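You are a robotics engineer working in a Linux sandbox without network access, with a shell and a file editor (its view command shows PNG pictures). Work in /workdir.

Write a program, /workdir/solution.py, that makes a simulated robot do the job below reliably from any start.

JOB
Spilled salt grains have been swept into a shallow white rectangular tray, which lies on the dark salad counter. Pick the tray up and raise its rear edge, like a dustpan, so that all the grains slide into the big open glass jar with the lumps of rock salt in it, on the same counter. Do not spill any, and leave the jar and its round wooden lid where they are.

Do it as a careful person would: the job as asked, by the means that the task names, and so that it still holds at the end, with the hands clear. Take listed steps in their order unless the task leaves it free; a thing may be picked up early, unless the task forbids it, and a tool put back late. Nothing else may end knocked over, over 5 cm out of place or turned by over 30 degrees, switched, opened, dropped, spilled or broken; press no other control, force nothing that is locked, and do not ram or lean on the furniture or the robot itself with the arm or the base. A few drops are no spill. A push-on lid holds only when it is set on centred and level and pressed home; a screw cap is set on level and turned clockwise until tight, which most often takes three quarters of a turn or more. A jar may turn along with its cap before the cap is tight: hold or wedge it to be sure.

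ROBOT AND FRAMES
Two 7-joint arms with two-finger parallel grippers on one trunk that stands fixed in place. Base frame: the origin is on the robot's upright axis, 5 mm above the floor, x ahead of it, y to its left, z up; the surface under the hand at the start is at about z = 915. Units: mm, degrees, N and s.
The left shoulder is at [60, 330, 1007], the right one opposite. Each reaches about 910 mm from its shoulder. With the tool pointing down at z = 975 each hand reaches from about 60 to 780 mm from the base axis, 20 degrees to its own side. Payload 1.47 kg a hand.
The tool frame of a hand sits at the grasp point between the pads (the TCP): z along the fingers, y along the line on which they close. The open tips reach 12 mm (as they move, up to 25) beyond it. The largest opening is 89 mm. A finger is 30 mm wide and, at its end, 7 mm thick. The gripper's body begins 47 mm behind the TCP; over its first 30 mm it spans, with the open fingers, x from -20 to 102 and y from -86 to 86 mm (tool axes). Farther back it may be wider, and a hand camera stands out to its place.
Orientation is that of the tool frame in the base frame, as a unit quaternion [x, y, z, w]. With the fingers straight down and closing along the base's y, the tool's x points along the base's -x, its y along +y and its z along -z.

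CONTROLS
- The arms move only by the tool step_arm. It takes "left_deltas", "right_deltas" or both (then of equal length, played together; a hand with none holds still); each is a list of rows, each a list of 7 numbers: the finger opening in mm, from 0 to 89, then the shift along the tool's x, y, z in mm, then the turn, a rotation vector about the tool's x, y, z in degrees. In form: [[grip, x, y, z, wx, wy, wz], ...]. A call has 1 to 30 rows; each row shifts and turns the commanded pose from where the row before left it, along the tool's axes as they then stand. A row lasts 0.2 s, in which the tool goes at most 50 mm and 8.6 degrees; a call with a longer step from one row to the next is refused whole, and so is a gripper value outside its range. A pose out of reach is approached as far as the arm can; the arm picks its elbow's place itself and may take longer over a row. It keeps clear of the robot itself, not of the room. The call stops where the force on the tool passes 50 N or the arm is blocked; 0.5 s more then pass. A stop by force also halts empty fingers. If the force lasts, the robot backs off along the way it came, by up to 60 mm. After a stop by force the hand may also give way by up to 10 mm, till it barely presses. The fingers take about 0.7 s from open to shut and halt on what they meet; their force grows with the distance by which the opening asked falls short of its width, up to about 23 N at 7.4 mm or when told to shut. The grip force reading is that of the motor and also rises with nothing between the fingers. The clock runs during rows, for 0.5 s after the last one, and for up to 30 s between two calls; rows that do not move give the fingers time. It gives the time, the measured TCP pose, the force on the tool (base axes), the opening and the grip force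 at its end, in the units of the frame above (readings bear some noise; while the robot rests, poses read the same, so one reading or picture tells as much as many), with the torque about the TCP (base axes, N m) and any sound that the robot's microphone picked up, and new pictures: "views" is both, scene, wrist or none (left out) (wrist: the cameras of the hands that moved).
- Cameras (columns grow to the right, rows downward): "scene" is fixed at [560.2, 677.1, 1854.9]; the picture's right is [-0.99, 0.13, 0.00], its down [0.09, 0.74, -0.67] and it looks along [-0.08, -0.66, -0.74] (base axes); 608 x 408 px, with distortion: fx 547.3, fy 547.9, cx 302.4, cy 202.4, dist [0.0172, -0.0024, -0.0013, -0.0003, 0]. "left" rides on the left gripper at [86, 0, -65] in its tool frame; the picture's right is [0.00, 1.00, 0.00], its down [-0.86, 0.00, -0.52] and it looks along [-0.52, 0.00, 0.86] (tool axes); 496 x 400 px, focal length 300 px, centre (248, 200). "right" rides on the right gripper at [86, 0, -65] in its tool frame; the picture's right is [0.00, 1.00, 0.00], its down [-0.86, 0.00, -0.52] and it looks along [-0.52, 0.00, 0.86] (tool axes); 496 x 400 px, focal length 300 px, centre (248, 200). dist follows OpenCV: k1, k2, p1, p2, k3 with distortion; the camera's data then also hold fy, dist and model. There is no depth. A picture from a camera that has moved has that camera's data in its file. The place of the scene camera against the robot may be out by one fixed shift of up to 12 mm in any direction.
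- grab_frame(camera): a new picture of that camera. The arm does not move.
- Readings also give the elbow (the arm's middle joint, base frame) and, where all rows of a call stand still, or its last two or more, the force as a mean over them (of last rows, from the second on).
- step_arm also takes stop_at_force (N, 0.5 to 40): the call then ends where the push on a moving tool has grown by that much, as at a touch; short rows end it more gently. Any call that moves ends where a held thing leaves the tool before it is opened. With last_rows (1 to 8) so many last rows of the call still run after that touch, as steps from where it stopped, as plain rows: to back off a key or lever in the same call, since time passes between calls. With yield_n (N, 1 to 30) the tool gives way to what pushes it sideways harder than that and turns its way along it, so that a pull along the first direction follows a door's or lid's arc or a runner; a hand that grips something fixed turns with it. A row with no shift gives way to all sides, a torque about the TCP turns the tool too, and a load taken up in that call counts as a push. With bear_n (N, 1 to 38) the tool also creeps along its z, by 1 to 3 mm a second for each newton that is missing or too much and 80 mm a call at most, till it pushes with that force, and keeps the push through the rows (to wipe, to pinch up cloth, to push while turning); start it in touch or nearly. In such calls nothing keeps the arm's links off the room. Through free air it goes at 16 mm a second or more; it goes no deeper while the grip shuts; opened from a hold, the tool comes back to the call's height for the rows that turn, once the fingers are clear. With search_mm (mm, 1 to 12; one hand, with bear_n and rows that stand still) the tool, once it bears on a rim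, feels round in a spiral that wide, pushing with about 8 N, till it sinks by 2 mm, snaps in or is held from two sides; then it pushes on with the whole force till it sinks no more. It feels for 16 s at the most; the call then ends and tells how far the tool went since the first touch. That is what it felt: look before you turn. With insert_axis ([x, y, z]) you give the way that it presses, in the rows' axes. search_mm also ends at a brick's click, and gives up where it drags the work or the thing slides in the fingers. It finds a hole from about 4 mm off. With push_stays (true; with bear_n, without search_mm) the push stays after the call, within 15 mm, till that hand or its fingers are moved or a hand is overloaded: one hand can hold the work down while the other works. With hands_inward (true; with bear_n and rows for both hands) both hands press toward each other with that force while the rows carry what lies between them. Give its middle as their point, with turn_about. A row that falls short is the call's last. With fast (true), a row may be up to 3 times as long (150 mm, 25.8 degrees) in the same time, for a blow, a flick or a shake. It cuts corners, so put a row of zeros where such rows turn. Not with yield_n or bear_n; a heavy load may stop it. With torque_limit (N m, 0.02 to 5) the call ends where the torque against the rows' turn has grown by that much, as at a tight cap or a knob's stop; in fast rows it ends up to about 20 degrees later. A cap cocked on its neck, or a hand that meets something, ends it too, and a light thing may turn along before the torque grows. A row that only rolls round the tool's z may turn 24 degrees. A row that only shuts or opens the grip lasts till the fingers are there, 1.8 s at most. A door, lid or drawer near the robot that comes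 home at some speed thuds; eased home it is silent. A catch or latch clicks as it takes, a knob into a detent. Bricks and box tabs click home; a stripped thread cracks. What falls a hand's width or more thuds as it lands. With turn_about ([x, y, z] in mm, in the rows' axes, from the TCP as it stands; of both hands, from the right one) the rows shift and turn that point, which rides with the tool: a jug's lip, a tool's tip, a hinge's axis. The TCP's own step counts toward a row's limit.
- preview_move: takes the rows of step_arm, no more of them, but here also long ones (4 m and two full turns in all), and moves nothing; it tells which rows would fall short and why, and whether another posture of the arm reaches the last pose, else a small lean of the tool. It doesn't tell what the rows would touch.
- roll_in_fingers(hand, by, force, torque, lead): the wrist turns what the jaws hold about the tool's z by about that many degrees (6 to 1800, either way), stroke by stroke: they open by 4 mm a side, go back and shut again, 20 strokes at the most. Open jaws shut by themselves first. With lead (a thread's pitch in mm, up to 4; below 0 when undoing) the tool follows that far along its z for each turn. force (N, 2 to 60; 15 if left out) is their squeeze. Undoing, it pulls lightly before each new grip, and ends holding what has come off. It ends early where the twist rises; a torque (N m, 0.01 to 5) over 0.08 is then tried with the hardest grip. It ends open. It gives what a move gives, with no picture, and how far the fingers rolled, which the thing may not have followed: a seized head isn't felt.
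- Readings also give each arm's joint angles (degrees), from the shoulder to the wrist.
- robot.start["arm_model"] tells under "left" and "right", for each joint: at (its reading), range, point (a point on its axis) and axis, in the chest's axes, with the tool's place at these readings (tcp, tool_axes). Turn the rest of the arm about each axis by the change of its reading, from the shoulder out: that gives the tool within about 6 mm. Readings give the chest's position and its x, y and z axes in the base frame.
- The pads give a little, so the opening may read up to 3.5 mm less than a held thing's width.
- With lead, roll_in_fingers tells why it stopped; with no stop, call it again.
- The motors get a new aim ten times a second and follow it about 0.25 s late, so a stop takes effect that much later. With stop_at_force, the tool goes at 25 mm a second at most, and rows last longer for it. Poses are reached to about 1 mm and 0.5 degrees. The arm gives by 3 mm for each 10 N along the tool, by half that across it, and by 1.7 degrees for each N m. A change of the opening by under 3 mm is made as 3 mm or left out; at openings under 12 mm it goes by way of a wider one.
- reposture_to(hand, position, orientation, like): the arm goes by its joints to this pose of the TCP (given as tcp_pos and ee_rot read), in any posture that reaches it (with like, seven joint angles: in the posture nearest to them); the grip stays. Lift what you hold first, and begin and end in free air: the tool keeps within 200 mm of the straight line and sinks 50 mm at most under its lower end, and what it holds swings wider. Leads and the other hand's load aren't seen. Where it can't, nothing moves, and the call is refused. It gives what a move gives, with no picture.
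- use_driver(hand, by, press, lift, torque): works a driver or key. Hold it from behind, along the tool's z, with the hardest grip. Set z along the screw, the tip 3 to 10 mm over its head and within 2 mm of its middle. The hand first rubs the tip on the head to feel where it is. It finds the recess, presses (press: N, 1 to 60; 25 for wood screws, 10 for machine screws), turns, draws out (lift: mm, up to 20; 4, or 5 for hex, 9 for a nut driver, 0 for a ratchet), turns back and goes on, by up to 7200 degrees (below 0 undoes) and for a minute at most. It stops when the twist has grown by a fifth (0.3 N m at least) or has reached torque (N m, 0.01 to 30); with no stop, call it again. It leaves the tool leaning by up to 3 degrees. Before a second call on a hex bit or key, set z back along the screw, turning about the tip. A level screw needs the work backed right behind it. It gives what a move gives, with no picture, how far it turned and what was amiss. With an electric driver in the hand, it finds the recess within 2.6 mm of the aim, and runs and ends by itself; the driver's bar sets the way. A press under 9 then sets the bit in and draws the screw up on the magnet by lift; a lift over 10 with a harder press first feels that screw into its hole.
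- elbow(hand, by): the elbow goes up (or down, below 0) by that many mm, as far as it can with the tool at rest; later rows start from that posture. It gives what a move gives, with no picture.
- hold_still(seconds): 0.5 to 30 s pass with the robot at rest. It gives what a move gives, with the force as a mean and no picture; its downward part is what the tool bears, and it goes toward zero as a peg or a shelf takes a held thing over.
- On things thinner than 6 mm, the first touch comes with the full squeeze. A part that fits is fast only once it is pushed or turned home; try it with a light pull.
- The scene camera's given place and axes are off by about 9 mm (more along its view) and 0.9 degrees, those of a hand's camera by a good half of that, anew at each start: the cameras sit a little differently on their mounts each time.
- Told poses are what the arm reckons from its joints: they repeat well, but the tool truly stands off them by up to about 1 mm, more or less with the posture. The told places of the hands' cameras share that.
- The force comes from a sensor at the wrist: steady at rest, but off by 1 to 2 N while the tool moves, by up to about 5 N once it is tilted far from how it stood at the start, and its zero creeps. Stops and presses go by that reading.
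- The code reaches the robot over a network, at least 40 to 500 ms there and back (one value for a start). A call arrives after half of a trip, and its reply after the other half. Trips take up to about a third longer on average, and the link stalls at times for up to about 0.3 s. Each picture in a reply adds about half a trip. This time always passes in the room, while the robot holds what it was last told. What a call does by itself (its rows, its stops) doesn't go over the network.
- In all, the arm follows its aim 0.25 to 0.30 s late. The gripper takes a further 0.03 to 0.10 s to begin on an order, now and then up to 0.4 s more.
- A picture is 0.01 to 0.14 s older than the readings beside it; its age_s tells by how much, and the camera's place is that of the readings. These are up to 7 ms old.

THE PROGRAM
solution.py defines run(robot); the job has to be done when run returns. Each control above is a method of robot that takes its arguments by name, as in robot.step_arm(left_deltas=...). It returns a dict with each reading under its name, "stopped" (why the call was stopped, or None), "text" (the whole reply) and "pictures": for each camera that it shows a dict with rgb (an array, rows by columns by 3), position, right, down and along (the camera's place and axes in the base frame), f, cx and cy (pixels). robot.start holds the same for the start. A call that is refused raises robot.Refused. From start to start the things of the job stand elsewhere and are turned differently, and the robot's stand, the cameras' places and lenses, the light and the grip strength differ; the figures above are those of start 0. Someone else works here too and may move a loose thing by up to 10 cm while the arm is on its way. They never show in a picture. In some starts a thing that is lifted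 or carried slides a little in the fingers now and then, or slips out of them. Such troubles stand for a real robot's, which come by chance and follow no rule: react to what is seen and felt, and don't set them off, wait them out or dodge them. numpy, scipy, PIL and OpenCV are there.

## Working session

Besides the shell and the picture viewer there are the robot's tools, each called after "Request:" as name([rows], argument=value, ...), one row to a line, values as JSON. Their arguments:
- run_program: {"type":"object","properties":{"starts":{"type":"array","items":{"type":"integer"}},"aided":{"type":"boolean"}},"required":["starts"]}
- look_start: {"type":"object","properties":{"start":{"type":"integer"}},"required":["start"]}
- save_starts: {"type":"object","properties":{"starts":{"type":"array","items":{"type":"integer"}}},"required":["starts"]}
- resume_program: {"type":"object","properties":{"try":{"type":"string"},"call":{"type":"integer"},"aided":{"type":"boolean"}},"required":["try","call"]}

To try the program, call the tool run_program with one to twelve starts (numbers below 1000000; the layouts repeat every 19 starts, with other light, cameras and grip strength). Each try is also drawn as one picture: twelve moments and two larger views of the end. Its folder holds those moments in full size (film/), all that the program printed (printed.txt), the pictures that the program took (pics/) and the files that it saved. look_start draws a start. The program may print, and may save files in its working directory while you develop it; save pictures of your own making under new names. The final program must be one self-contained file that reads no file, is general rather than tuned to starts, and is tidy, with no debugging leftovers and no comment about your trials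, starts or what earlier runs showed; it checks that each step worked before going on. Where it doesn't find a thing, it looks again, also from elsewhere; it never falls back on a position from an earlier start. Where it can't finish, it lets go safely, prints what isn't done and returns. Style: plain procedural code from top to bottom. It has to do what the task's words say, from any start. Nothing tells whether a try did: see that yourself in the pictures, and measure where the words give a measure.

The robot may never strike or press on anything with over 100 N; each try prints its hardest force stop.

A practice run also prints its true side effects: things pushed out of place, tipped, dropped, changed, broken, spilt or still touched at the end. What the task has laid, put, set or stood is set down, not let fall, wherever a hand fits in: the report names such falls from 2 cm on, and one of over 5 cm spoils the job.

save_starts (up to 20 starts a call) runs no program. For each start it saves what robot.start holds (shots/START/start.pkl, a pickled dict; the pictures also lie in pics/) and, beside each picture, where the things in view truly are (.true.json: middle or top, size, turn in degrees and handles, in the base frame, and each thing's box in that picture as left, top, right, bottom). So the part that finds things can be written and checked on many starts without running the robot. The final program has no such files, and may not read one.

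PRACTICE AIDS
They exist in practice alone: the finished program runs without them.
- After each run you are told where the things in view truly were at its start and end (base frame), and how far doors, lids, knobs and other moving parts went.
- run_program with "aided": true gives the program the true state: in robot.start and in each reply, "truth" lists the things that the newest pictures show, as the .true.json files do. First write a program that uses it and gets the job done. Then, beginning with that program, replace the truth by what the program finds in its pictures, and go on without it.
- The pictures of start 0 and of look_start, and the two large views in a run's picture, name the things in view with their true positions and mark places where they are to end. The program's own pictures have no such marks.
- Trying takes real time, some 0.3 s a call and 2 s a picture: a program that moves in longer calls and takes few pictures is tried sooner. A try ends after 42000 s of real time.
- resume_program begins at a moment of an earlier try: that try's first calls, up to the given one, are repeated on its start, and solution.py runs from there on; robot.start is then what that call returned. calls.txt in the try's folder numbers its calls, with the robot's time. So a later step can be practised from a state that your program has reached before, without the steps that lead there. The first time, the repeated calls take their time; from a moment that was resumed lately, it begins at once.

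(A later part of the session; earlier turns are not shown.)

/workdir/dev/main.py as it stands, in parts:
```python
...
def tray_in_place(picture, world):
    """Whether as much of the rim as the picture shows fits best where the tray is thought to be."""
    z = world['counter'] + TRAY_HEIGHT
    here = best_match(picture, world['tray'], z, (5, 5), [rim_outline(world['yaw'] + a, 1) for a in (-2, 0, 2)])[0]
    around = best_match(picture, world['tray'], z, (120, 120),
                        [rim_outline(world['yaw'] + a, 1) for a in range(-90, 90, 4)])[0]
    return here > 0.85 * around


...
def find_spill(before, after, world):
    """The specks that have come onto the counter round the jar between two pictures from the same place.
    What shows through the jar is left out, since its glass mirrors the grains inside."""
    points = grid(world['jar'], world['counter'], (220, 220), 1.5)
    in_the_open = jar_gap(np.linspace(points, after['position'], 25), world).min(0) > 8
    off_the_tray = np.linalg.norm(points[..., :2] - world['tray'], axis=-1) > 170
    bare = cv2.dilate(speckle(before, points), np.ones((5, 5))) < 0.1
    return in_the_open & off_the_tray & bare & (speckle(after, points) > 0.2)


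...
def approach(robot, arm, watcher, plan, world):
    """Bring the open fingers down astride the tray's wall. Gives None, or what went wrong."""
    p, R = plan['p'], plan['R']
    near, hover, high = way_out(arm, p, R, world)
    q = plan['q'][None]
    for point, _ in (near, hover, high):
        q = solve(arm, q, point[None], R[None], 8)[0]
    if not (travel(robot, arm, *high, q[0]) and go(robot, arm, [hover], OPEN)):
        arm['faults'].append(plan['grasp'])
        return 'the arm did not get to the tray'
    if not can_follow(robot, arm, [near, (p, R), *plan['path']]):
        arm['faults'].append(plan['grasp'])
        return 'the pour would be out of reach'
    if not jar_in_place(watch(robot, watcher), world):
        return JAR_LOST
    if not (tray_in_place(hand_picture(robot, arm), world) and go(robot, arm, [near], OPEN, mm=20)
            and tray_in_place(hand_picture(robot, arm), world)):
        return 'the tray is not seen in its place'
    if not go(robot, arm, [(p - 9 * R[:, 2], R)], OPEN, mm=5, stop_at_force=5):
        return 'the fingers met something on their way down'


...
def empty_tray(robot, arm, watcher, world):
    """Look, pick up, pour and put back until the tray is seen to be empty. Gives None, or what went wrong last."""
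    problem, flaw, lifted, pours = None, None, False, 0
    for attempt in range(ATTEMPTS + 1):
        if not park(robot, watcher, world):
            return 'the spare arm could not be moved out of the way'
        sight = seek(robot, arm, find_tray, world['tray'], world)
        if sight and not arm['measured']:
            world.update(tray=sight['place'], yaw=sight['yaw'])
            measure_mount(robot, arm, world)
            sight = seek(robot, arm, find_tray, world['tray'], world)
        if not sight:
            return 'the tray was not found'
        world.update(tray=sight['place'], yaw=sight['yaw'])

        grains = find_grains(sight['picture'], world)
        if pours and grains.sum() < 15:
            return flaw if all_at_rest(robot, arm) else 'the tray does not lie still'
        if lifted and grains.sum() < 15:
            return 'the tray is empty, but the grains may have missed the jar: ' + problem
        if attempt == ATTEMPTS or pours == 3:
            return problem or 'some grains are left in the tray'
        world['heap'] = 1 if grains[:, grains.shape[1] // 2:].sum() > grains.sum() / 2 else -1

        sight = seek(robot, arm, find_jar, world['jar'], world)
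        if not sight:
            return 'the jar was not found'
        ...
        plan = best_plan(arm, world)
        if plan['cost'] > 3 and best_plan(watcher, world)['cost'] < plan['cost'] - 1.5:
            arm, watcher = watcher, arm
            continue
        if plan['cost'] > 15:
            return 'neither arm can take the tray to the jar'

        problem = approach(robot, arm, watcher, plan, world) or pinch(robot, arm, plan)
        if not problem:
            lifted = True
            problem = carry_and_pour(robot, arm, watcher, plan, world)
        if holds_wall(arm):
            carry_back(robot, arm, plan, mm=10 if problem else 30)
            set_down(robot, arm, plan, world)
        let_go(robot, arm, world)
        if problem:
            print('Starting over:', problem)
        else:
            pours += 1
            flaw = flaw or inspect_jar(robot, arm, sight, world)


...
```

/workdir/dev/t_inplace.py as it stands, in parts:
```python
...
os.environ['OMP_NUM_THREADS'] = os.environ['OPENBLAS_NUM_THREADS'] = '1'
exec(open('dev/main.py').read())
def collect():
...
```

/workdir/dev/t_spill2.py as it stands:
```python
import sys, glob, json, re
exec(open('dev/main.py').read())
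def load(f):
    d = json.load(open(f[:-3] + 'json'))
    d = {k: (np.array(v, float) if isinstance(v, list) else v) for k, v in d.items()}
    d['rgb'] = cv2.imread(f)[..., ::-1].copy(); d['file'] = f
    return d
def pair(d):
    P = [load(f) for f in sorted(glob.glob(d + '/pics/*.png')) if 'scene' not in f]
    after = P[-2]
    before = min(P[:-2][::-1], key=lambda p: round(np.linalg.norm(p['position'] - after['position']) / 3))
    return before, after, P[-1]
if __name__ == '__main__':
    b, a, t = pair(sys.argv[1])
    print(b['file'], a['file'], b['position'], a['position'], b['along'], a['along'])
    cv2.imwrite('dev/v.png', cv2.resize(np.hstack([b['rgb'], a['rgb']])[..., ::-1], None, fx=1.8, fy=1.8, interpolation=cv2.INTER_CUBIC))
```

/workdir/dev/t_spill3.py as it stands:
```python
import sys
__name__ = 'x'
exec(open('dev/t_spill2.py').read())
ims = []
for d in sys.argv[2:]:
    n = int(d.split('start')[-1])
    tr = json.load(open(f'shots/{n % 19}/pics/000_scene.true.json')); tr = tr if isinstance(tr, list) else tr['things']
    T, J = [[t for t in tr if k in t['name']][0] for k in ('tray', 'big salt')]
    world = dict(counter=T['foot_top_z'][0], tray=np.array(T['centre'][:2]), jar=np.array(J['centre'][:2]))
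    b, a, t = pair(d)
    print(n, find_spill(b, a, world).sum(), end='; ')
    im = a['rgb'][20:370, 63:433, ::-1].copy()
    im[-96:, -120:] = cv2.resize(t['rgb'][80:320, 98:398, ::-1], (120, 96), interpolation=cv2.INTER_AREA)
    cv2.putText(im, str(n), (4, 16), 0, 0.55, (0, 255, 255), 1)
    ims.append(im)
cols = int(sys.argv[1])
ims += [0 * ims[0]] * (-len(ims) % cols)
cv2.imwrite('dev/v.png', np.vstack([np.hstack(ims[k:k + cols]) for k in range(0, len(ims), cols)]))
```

View /workdir/dev/v.png

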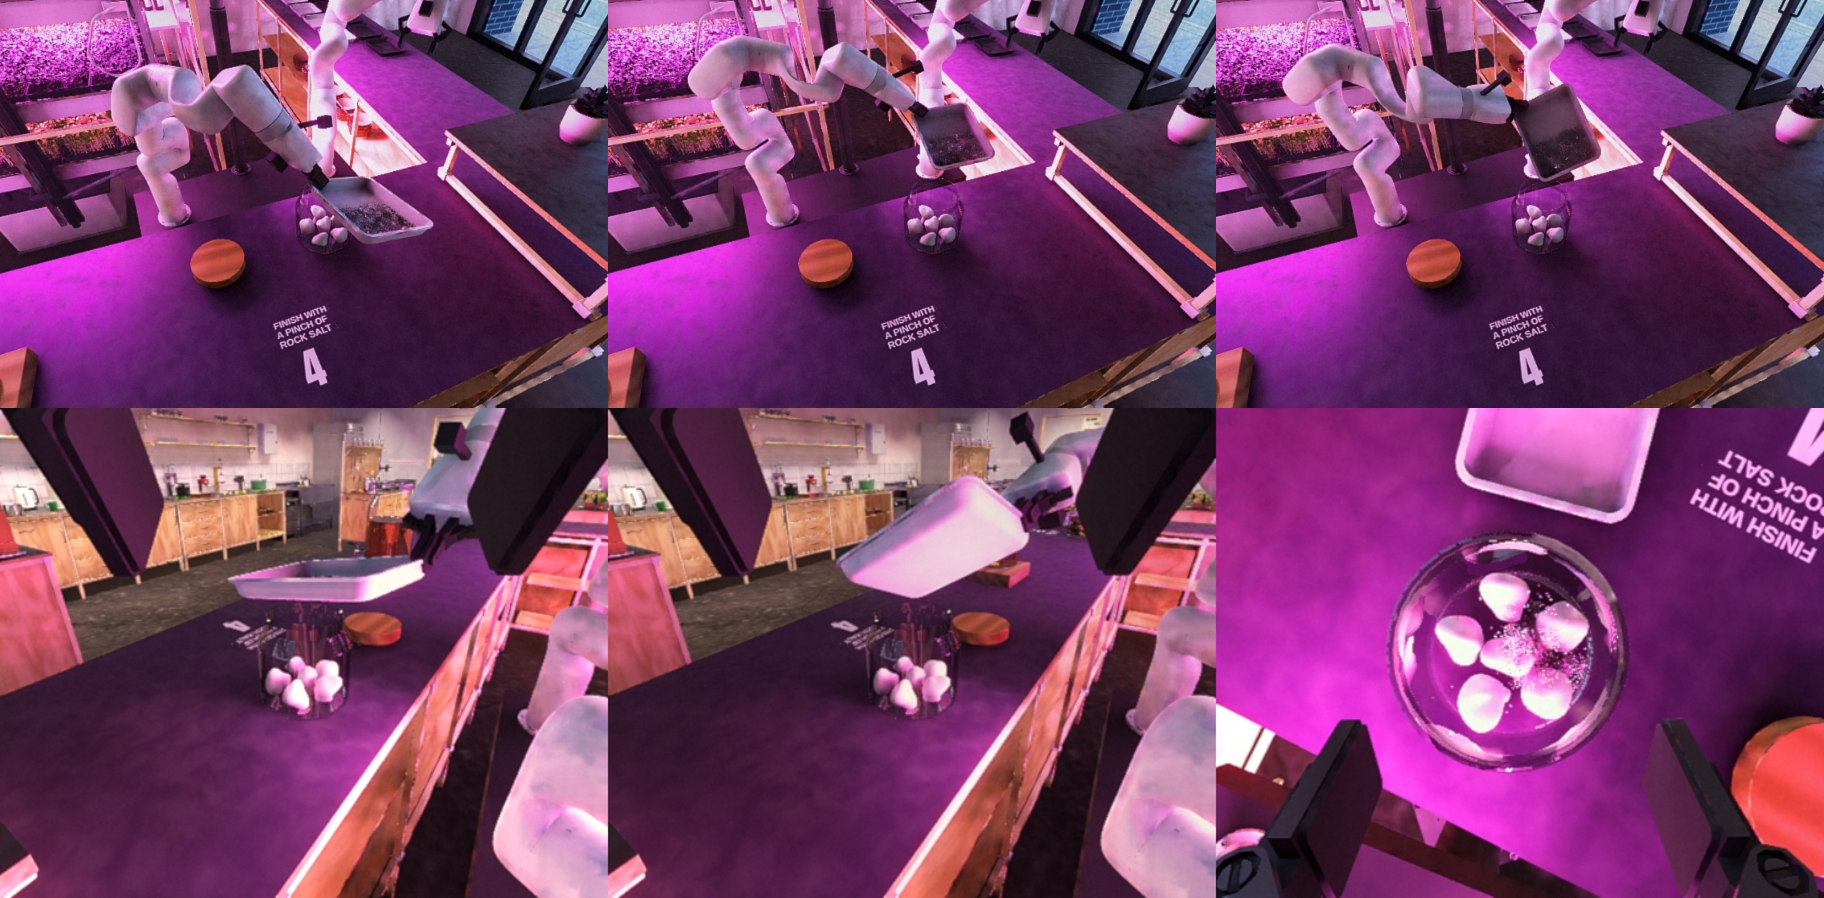

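```bash
cd /workdir && python3 - <<'EOF'
s=open('dev/main.py').read()
def rep(a,b,n=1):
    global s
    assert s.count(a)==n,(s.count(a),a)
    s=s.replace(a,b)
rep("here > 0.85 * around","here > 0.75 * around")
rep("        arm['faults'].append(plan['grasp'])\n","",2)
rep("""        if not problem:
            lifted = True
""","""        if problem:
            arm['faults'].append(plan['grasp'])
        else:
            lifted = True
""")
rep("""    off_the_tray = np.linalg.norm(points[..., :2] - world['tray'], axis=-1) > 170
""","""    off_the_tray = np.linalg.norm(points[..., None, :2] - [world['taken_from'], world['tray']], axis=-1).min(-1) > 170
""")
rep("""            lifted = True
""","""            world['taken_from'] = world['tray']
""")
rep("problem, flaw, lifted, pours = None, None, False, 0","problem, flaw, pours = None, None, 0")
rep("if lifted and grains.sum() < 15","if 'taken_from' in world and grains.sum() < 15")
open('dev/main.py','w').write(s)
t=open('dev/t_spill3.py').read()
t=t.replace("    b, a, t = pair(d)","    world['taken_from'] = world['tray']\n    b, a, t = pair(d)")
open('dev/t_spill3.py','w').write(t)
EOF
awk 'length>120' dev/main.py; sed -n '/the job$/,$p' dev/main.py
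```

```text
# ---------------------------------------------------------------- the job

def approach(robot, arm, watcher, plan, world):
    """Bring the open fingers down astride the tray's wall. Gives None, or what went wrong."""
    p, R = plan['p'], plan['R']
    near, hover, high = way_out(arm, p, R, world)
    q = plan['q'][None]
    for point, _ in (near, hover, high):
        q = solve(arm, q, point[None], R[None], 8)[0]
    if not (travel(robot, arm, *high, q[0]) and go(robot, arm, [hover], OPEN)):
        return 'the arm did not get to the tray'
    if not can_follow(robot, arm, [near, (p, R), *plan['path']]):
        return 'the pour would be out of reach'
    if not jar_in_place(watch(robot, watcher), world):
        return JAR_LOST
    if not (tray_in_place(hand_picture(robot, arm), world) and go(robot, arm, [near], OPEN, mm=20)
            and tray_in_place(hand_picture(robot, arm), world)):
        return 'the tray is not seen in its place'
    if not go(robot, arm, [(p - 9 * R[:, 2], R)], OPEN, mm=5, stop_at_force=5):
        return 'the fingers met something on their way down'


def pinch(robot, arm, plan):
    """Take the wall as deep as the counter allows. Gives None, or what went wrong."""
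    p, R = plan['p'], plan['R']
    set_grip(robot, arm, AJAR)
    go(robot, arm, [(p + 2 * R[:, 2], R)], AJAR, mm=1.5, stop_at_force=3)
    go(robot, arm, [(arm['pose'][0] - 2 * R[:, 2], R)], AJAR)
    set_grip(robot, arm, SHUT)
    if not holds_wall(arm) or arm['width'] > 8 or np.linalg.norm(arm['pose'][0] - p) > 7:
        return 'the fingers did not get hold of the wall'


def carry_and_pour(robot, arm, watcher, plan, world):
    """Lift the tray, carry it over the jar and tip it, with checks on the way. Gives None, or what went wrong."""
    path, half, over, tipped = plan['path'], CARRY_STEPS // 2, CARRY_STEPS + 1, CARRY_STEPS + 4
    legs = [(path[:1], 10, 4), (path[1:half], 20, 4), (path[half:over], 20, 4), (path[over:tipped], 30, 2)]
    for leg, mm, degrees in legs:
        if not (go(robot, arm, leg, SHUT, mm, degrees) and holds_wall(arm)):
            return 'the arm did not get to the jar' if holds_wall(arm) else TRAY_LOST
        pictures = watch(robot, watcher)
        world['pictures'] = list(pictures.values())
        if world['regrasps'] < 3 and sign_of_turning(pictures, arm['pose'], plan, world) > 0.25:
            world['regrasps'] += 1
            return TRAY_TURNED
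        if not jar_in_place(pictures, world):
            return JAR_LOST
    if not (go(robot, arm, path[tipped:], SHUT, degrees=1) and holds_wall(arm)):
        return 'the tray was not tipped all the way' if holds_wall(arm) else TRAY_LOST
    note(arm, robot.hold_still(seconds=1.5))


def carry_back(robot, arm, plan, mm):
    """Retrace the path to above the tray's place, higher over the jar where the arm can."""
    path = [(plan['p'], plan['R']), *plan['path']]
    for higher in (40, 20, 0):
        p, R = arm['pose']
        k = np.argmin([np.linalg.norm(p - p1) + 100 * np.linalg.norm(R - R1) for p1, R1 in path])
        if k == 0 or not holds_wall(arm):
            break
        back = [(path[i][0] + higher * min(i / CARRY_STEPS, 1) * UP, path[i][1]) for i in range(k, 0, -1)]
        if (higher == 0 or can_follow(robot, arm, back)) and go(robot, arm, back, SHUT, mm):
            break


def set_down(robot, arm, plan, world):
    """Lower the tray until it lies flat, and loosen the fingers. If it rocks, as on stray grains, try another spot."""
    p, R, tried = plan['p'], plan['R'], []
    while holds_wall(arm):
        go(robot, arm, [(p - 3 * UP, R)], SHUT, mm=3, stop_at_force=15)
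        if not holds_wall(arm):
            break
        set_grip(robot, arm, AJAR)
        tried.append(world['tray'])
        if len(tried) == 3 or all_at_rest(robot, arm):
            return
        print('The tray rocks where it was set down.')
        set_grip(robot, arm, SHUT)
        shift = shift_to_bare_spot(arm, p, R, plan['q'], tried, world)
        if shift is None:
            return
        go(robot, arm, [(p + LIFT * UP, R), (p + LIFT * UP + shift, R)], SHUT, mm=15)
        p, world['tray'] = p + shift, world['tray'] + shift[:2]
    print('On the way back,', TRAY_LOST)


def let_go(robot, arm, world):
    """Open the fingers and take the hand up and away."""
    p, R = arm['pose']
    if p[2] < world['counter'] + TRAY_HEIGHT + 45:
        if arm['width'] < AJAR:
            set_grip(robot, arm, AJAR)
        go(robot, arm, [(p - 9 * R[:, 2], R)], max(AJAR, round(arm['width'])), mm=5)
        set_grip(robot, arm, OPEN)
        go(robot, arm, way_out(arm, p, R, world), OPEN)
    elif p[2] < world['counter'] + TRAVEL_HEIGHT - 10:
        go(robot, arm, [(within_reach(arm, np.append(p[:2], world['counter'] + TRAVEL_HEIGHT), R), R)], OPEN)
    set_grip(robot, arm, WIDE)


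def inspect_jar(robot, arm, before, world):
    """Look at the jar again as before the pour. Gives None, or what is amiss."""
    now = travel(robot, arm, *before['view']) and find_jar(hand_picture(robot, arm), world['jar'], (180, 180), world)
    if not now or np.linalg.norm(now['place'] - world['jar']) > 20:
        return JAR_LOST
    if find_spill(before['picture'], now['picture'], world).sum() > 60:
        return 'some grains lie on the counter beside the jar'


def empty_tray(robot, arm, watcher, world):
    """Look, pick up, pour and put back until the tray is seen to be empty. Gives None, or what went wrong last."""
    problem, flaw, pours = None, None, 0
    for attempt in range(ATTEMPTS + 1):
        if not park(robot, watcher, world):
            return 'the spare arm could not be moved out of the way'
        sight = seek(robot, arm, find_tray, world['tray'], world)
        if sight and not arm['measured']:
            world.update(tray=sight['place'], yaw=sight['yaw'])
            measure_mount(robot, arm, world)
            sight = seek(robot, arm, find_tray, world['tray'], world)
        if not sight:
            return 'the tray was not found'
        world.update(tray=sight['place'], yaw=sight['yaw'])

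        grains = find_grains(sight['picture'], world)
        if pours and grains.sum() < 15:
            return flaw if all_at_rest(robot, arm) else 'the tray does not lie still'
        if 'taken_from' in world and grains.sum() < 15:
            return 'the tray is empty, but the grains may have missed the jar: ' + problem
        if attempt == ATTEMPTS or pours == 3:
            return problem or 'some grains are left in the tray'
        world['heap'] = 1 if grains[:, grains.shape[1] // 2:].sum() > grains.sum() / 2 else -1

        sight = seek(robot, arm, find_jar, world['jar'], world)
        if not sight:
            return 'the jar was not found'
        if problem == JAR_LOST and np.linalg.norm(sight['place'] - world['jar']) < 10:
            world['false_alarms'] += 1
        world.update(jar=sight['place'], jar_seen={})
        jar_in_place(watch(robot, watcher), world)

        plan = best_plan(arm, world)
        if plan['cost'] > 3 and best_plan(watcher, world)['cost'] < plan['cost'] - 1.5:
            arm, watcher = watcher, arm
            continue
        if plan['cost'] > 15:
            return 'neither arm can take the tray to the jar'

        problem = approach(robot, arm, watcher, plan, world) or pinch(robot, arm, plan)
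        if problem:
            arm['faults'].append(plan['grasp'])
        else:
            world['taken_from'] = world['tray']
            problem = carry_and_pour(robot, arm, watcher, plan, world)
        if holds_wall(arm):
            carry_back(robot, arm, plan, mm=10 if problem else 30)
            set_down(robot, arm, plan, world)
        let_go(robot, arm, world)
        if problem:
            print('Starting over:', problem)
        else:
            pours += 1
            flaw = flaw or inspect_jar(robot, arm, sight, world)


def first_look(start):
    """Rough places of the tray and the jar, where the search with a hand's camera will begin."""
    world = dict(counter=NOMINAL_COUNTER, tray=AREA_CENTRE - [0, 150], jar=AREA_CENTRE + [0, 150], yaw=0.0, heap=0,
                 false_alarms=0, regrasps=0, pictures=list(start['pictures'].values()))
    for thing, find in (('tray', find_tray), ('jar', functools.partial(find_jar, least=0.25))):
        sights = [find(picture, AREA_CENTRE, AREA_HALF, world) for picture in start['pictures'].values()]
        if any(sights):
            sight = max(filter(None, sights), key=lambda sight: sight['score'])
            world.update({thing: sight['place'], 'yaw': sight.get('yaw', world['yaw'])})
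    return world


def run(robot):
    world = first_look(robot.start)
    arms = [make_arm(robot.start, hand) for hand in ('left', 'right')]
    arm, watcher = sorted(arms, key=lambda arm: best_plan(arm, world)['cost'])
    problem = empty_tray(robot, arm, watcher, world)
    print('Not done: ' + problem if problem else 'The grains are in the jar, and the empty tray lies on the counter.')
```

```bash
cd /workdir && cp dev/main.py solution.py && cp dev/main.py dev/main_v6.py && python3 -m pyflakes solution.py 2>/dev/null; python3 -c "import solution"
```

```text
(no output)
```

Request:
run_program(starts=[3810,3811,3812,3813,3814,3815,3816,3817,3818,3819])

```text
start 3810: the program ran to its end; ended at 142 s after 69 calls; force stops 0; side effects: none; picture: runs/050_start3810/film.png
truly, at the start (base frame, mm): shallow salad tray middle [549.0, -32.0, 939.0], turned 122.0 degrees; big salt jar middle [869.0, -26.0, 1013.0], turned -14.0 degrees
truly, at the end (base frame, mm): shallow salad tray middle [550.0, -34.0, 939.0], turned 122.0 degrees; big salt jar middle [869.0, -26.0, 1013.0], turned -14.0 degrees; rock salt lump middle [820.0, -45.0, 958.0], turned 136.0 degrees; rock salt lump middle [835.0, 15.0, 958.0], turned 86.0 degrees; rock salt lump middle [868.0, -27.0, 958.0], turned -124.0 degrees; rock salt lump middle [871.0, -78.0, 958.0], turned -174.0 degrees
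The grains are in the jar, and the empty tray lies on the counter.

start 3811: the program ran to its end; ended at 126 s after 68 calls; force stops 0; side effects: none; picture: runs/050_start3811/film.png
truly, at the start (base frame, mm): shallow salad tray middle [781.0, 185.0, 938.0], turned 7.0 degrees; big salt jar middle [601.0, -69.0, 1012.0], turned -143.0 degrees
truly, at the end (base frame, mm): shallow salad tray middle [782.0, 183.0, 938.0], turned 6.0 degrees; big salt jar middle [601.0, -69.0, 1012.0], turned -143.0 degrees; rock salt lump middle [617.0, -20.0, 957.0], turned 7.0 degrees; rock salt lump middle [653.0, -69.0, 957.0], turned -43.0 degrees; rock salt lump middle [559.0, -38.0, 957.0], turned 57.0 degrees; rock salt lump middle [600.0, -68.0, 957.0], turned 107.0 degrees; rock salt lump middle [617.0, -120.0, 957.0], turned -93.0 degrees; rock salt lump middle [558.0, -101.0, 957.0], turned -143.0 degrees
The grains are in the jar, and the empty tray lies on the counter.

start 3812: the program ran to its end; ended at 136 s after 69 calls; force stops 0; side effects: none; picture: runs/050_start3812/film.png
truly, at the start (base frame, mm): shallow salad tray middle [706.0, -34.0, 937.0], turned -101.0 degrees; big salt jar middle [443.0, 164.0, 1010.0], turned 176.0 degrees; wooden jar lid middle [394.0, -367.0, 944.0], turned 87.0 degrees; rock salt lump middle [390.0, 168.0, 956.0], turned 176.0 degrees; rock salt lump middle [423.0, 115.0, 956.0], turned -134.0 degrees; rock salt lump middle [432.0, 215.0, 956.0], turned 16.0 degrees; rock salt lump middle [444.0, 165.0, 956.0], turned 66.0 degrees; rock salt lump middle [483.0, 129.0, 956.0], turned -84.0 degrees; rock salt lump middle [488.0, 191.0, 956.0], turned -34.0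 degrees
truly, at the end (base frame, mm): shallow salad tray middle [704.0, -34.0, 937.0], turned -100.0 degrees; big salt jar middle [443.0, 164.0, 1010.0], turned 176.0 degrees; rock salt lump middle [483.0, 129.0, 956.0], turned -84.0 degrees; rock salt lump middle [488.0, 191.0, 956.0], turned -34.0 degrees; rock salt lump middle [423.0, 115.0, 956.0], turned -134.0 degrees; rock salt lump middle [444.0, 165.0, 956.0], turned 66.0 degrees; rock salt lump middle [432.0, 215.0, 956.0], turned 16.0 degrees; rock salt lump middle [390.0, 168.0, 956.0], turned 176.0 degrees
The grains are in the jar, and the empty tray lies on the counter.

start 3813: the program ran to its end; ended at 127 s after 68 calls; force stops 0; side effects: none; picture: runs/050_start3813/film.png
truly, at the start (base frame, mm): shallow salad tray middle [822.0, 63.0, 943.0], turned 94.0 degrees; big salt jar middle [562.0, -67.0, 1016.0], turned -105.0 degrees; rock salt lump middle [510.0, -68.0, 962.0], turned 95.0 degrees
truly, at the end (base frame, mm): shallow salad tray middle [823.0, 62.0, 943.0], turned 94.0 degrees; big salt jar middle [562.0, -67.0, 1016.0], turned -105.0 degrees; rock salt lump middle [603.0, -35.0, 962.0], turned -5.0 degrees; rock salt lump middle [544.0, -18.0, 962.0], turned 45.0 degrees; rock salt lump middle [606.0, -96.0, 962.0], turned -55.0 degrees; rock salt lump middle [561.0, -66.0, 962.0], turned 145.0 degrees; rock salt lump middle [510.0, -68.0, 962.0], turned 95.0 degrees; rock salt lump middle [548.0, -118.0, 962.0], turned -105.0 degrees
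The grains are in the jar, and the empty tray lies on the counter.

start 3814: the program ran to its end; ended at 212 s after 114 calls; force stops 0; side effects: none; picture: runs/050_start3814/film.png
truly, at the start (base frame, mm): shallow salad tray middle [770.0, -209.0, 930.0], turned -89.0 degrees; big salt jar middle [550.0, 122.0, 1004.0], turned -109.0 degrees; rock salt lump middle [498.0, 124.0, 949.0], turned 91.0 degrees
truly, at the end (base frame, mm): shallow salad tray middle [776.0, -209.0, 930.0], turned -93.0 degrees; big salt jar middle [550.0, 122.0, 1004.0], turned -109.0 degrees; rock salt lump middle [592.0, 90.0, 949.0], turned -59.0 degrees; rock salt lump middle [533.0, 72.0, 949.0], turned -109.0 degrees
Starting over: the tray slipped out of the fingers
Starting over: the tray slipped out of the fingers
The grains are in the jar, and the empty tray lies on the counter.

start 3815: the program ran to its end; ended at 141 s after 70 calls; force stops 0; side effects: none; picture: runs/050_start3815/film.png
truly, at the start (base frame, mm): shallow salad tray middle [562.0, 12.0, 939.0], turned 3.0 degrees; big salt jar middle [877.0, -41.0, 1012.0], turned 115.0 degrees
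truly, at the end (base frame, mm): shallow salad tray middle [563.0, 13.0, 939.0], turned 3.0 degrees; big salt jar middle [877.0, -41.0, 1012.0], turned 115.0 degrees; iced tea dispenser clasp middle [550.0, 729.0, 1260.0], turned to 0.0 degrees (shut 0.0, open 100.0); rock salt lump middle [824.0, -47.0, 958.0], turned 165.0 degrees; iced tea dispenser lid middle [626.0, 737.0, 1272.0], turned to -0.0 degrees (shut 0.0, open 125.0); iced tea dispenser tap middle [479.0, 721.0, 1040.0], turned to 0.0 degrees (shut 0.0, open 90.0); rock salt lump middle [854.0, 7.0, 958.0], turned 115.0 degrees; rock salt lump middle [866.0, -93.0, 958.0], turned -145.0 degrees; rock salt lump middle [878.0, -41.0, 958.0], turned 5.0 degrees
truly, parts that move: iced tea dispenser clasp turns from 0 (shut) to 100 (open) degrees: 0 at the start, 0 to 0 on the way, 0 at the end; iced tea dispenser lid turns from 0 (shut) to 125 (open) degrees: -0 at the start, -0 to -0 on the way, -0 at the end; iced tea dispenser tap turns from 0 (shut) to 90 (open) degrees: 0 at the start, 0 to 0 on the way, 0 at the end
The grains are in the jar, and the empty tray lies on the counter.

start 3816: the program ran to its end; ended at 267 s after 142 calls; force stops 0; side effects: none; picture: runs/050_start3816/film.png
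truly, at the start (base frame, mm): shallow salad tray middle [472.0, 198.0, 931.0], turned -92.0 degrees; big salt jar middle [897.0, -146.0, 1005.0], turned -133.0 degrees
truly, at the end (base frame, mm): shallow salad tray middle [549.0, 176.0, 931.0], turned -109.0 degrees; big salt jar middle [897.0, -146.0, 1005.0], turned -133.0 degrees
Starting over: the tray slipped out of the fingers
Starting over: the tray slipped out of the fingers
Starting over: the tray slipped out of the fingers
The grains are in the jar, and the empty tray lies on the counter.

start 3817: the program ran to its end; ended at 130 s after 68 calls; force stops 0; side effects: none; picture: runs/050_start3817/film.png
truly, at the start (base frame, mm): shallow salad tray middle [486.0, -300.0, 941.0], turned 16.0 degrees; big salt jar middle [907.0, -196.0, 1015.0], turned -80.0 degrees
truly, at the end (base frame, mm): shallow salad tray middle [488.0, -300.0, 941.0], turned 15.0 degrees; big salt jar middle [907.0, -196.0, 1015.0], turned -80.0 degrees
The grains are in the jar, and the empty tray lies on the counter.

start 3818: the program ran to its end; ended at 120 s after 69 calls; force stops 0; side effects: none; picture: runs/050_start3818/film.png
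truly, at the start (base frame, mm): shallow salad tray middle [475.0, 21.0, 941.0], turned -30.0 degrees; big salt jar middle [774.0, 60.0, 1015.0], turned 17.0 degrees
truly, at the end (base frame, mm): shallow salad tray middle [472.0, 18.0, 941.0], turned -30.0 degrees; big salt jar middle [774.0, 60.0, 1015.0], turned 17.0 degrees; rock salt lump middle [724.0, 78.0, 960.0], turned 117.0 degrees; rock salt lump middle [742.0, 19.0, 960.0], turned 167.0 degrees; rock salt lump middle [774.0, 59.0, 960.0], turned -93.0 degrees; rock salt lump middle [775.0, 113.0, 960.0], turned 67.0 degrees; rock salt lump middle [803.0, 17.0, 960.0], turned -143.0 degrees
The grains are in the jar, and the empty tray lies on the counter.

start 3819: the program ran to its end; ended at 131 s after 68 calls; force stops 0; side effects: none; picture: runs/050_start3819/film.png
truly, at the start (base frame, mm): shallow salad tray middle [765.0, 84.0, 929.0], turned -127.0 degrees; big salt jar middle [428.0, 94.0, 1002.0], turned 174.0 degrees; rock salt lump middle [375.0, 100.0, 948.0], turned 174.0 degrees; rock salt lump middle [418.0, 146.0, 948.0], turned 14.0 degrees; rock salt lump middle [428.0, 95.0, 948.0], turned 64.0 degrees; rock salt lump middle [406.0, 46.0, 948.0], turned -136.0 degrees; rock salt lump middle [474.0, 120.0, 948.0], turned -36.0 degrees; rock salt lump middle [467.0, 59.0, 948.0], turned -86.0 degrees
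truly, at the end (base frame, mm): shallow salad tray middle [769.0, 84.0, 929.0], turned -128.0 degrees; big salt jar middle [428.0, 94.0, 1002.0], turned 174.0 degrees; rock salt lump middle [474.0, 120.0, 948.0], turned -36.0 degrees; rock salt lump middle [467.0, 59.0, 948.0], turned -86.0 degrees; rock salt lump middle [428.0, 95.0, 948.0], turned 64.0 degrees; rock salt lump middle [418.0, 146.0, 948.0], turned 14.0 degrees; rock salt lump middle [406.0, 46.0, 948.0], turned -136.0 degrees; rock salt lump middle [375.0, 100.0, 948.0], turned 174.0 degrees
The grains are in the jar, and the empty tray lies on the counter.
```

```bash
cd /workdir && cmp solution.py dev/main.py && echo same && cat dev/t_spill2.py && cat dev/t_spill3.py && ls runs | tail -12
```

```text
same
import sys, glob, json, re
exec(open('dev/main.py').read())
def load(f):
    d = json.load(open(f[:-3] + 'json'))
    d = {k: (np.array(v, float) if isinstance(v, list) else v) for k, v in d.items()}
    d['rgb'] = cv2.imread(f)[..., ::-1].copy(); d['file'] = f
    return d
def pair(d):
    P = [load(f) for f in sorted(glob.glob(d + '/pics/*.png')) if 'scene' not in f]
    after = P[-2]
    before = min(P[:-2][::-1], key=lambda p: round(np.linalg.norm(p['position'] - after['position']) / 3))
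    return before, after, P[-1]
if __name__ == '__main__':
    b, a, t = pair(sys.argv[1])
    print(b['file'], a['file'], b['position'], a['position'], b['along'], a['along'])
    cv2.imwrite('dev/v.png', cv2.resize(np.hstack([b['rgb'], a['rgb']])[..., ::-1], None, fx=1.8, fy=1.8, interpolation=cv2.INTER_CUBIC))
import sys
__name__ = 'x'
exec(open('dev/t_spill2.py').read())
ims = []
for d in sys.argv[2:]:
    n = int(d.split('start')[-1])
    tr = json.load(open(f'shots/{n % 19}/pics/000_scene.true.json')); tr = tr if isinstance(tr, list) else tr['things']
    T, J = [[t for t in tr if k in t['name']][0] for k in ('tray', 'big salt')]
    world = dict(counter=T['foot_top_z'][0], tray=np.array(T['centre'][:2]), jar=np.array(J['centre'][:2]))
    world['taken_from'] = world['tray']
    b, a, t = pair(d)
    print(n, find_spill(b, a, world).sum(), end='; ')
    im = a['rgb'][20:370, 63:433, ::-1].copy()
    im[-96:, -120:] = cv2.resize(t['rgb'][80:320, 98:398, ::-1], (120, 96), interpolation=cv2.INTER_AREA)
    cv2.putText(im, str(n), (4, 16), 0, 0.55, (0, 255, 255), 1)
    ims.append(im)
cols = int(sys.argv[1])
ims += [0 * ims[0]] * (-len(ims) % cols)
cv2.imwrite('dev/v.png', np.vstack([np.hstack(ims[k:k + cols]) for k in range(0, len(ims), cols)]))
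049_start88
049_start89
050_start3810
050_start3811
050_start3812
050_start3813
050_start3814
050_start3815
050_start3816
050_start3817
050_start3818
050_start3819
```

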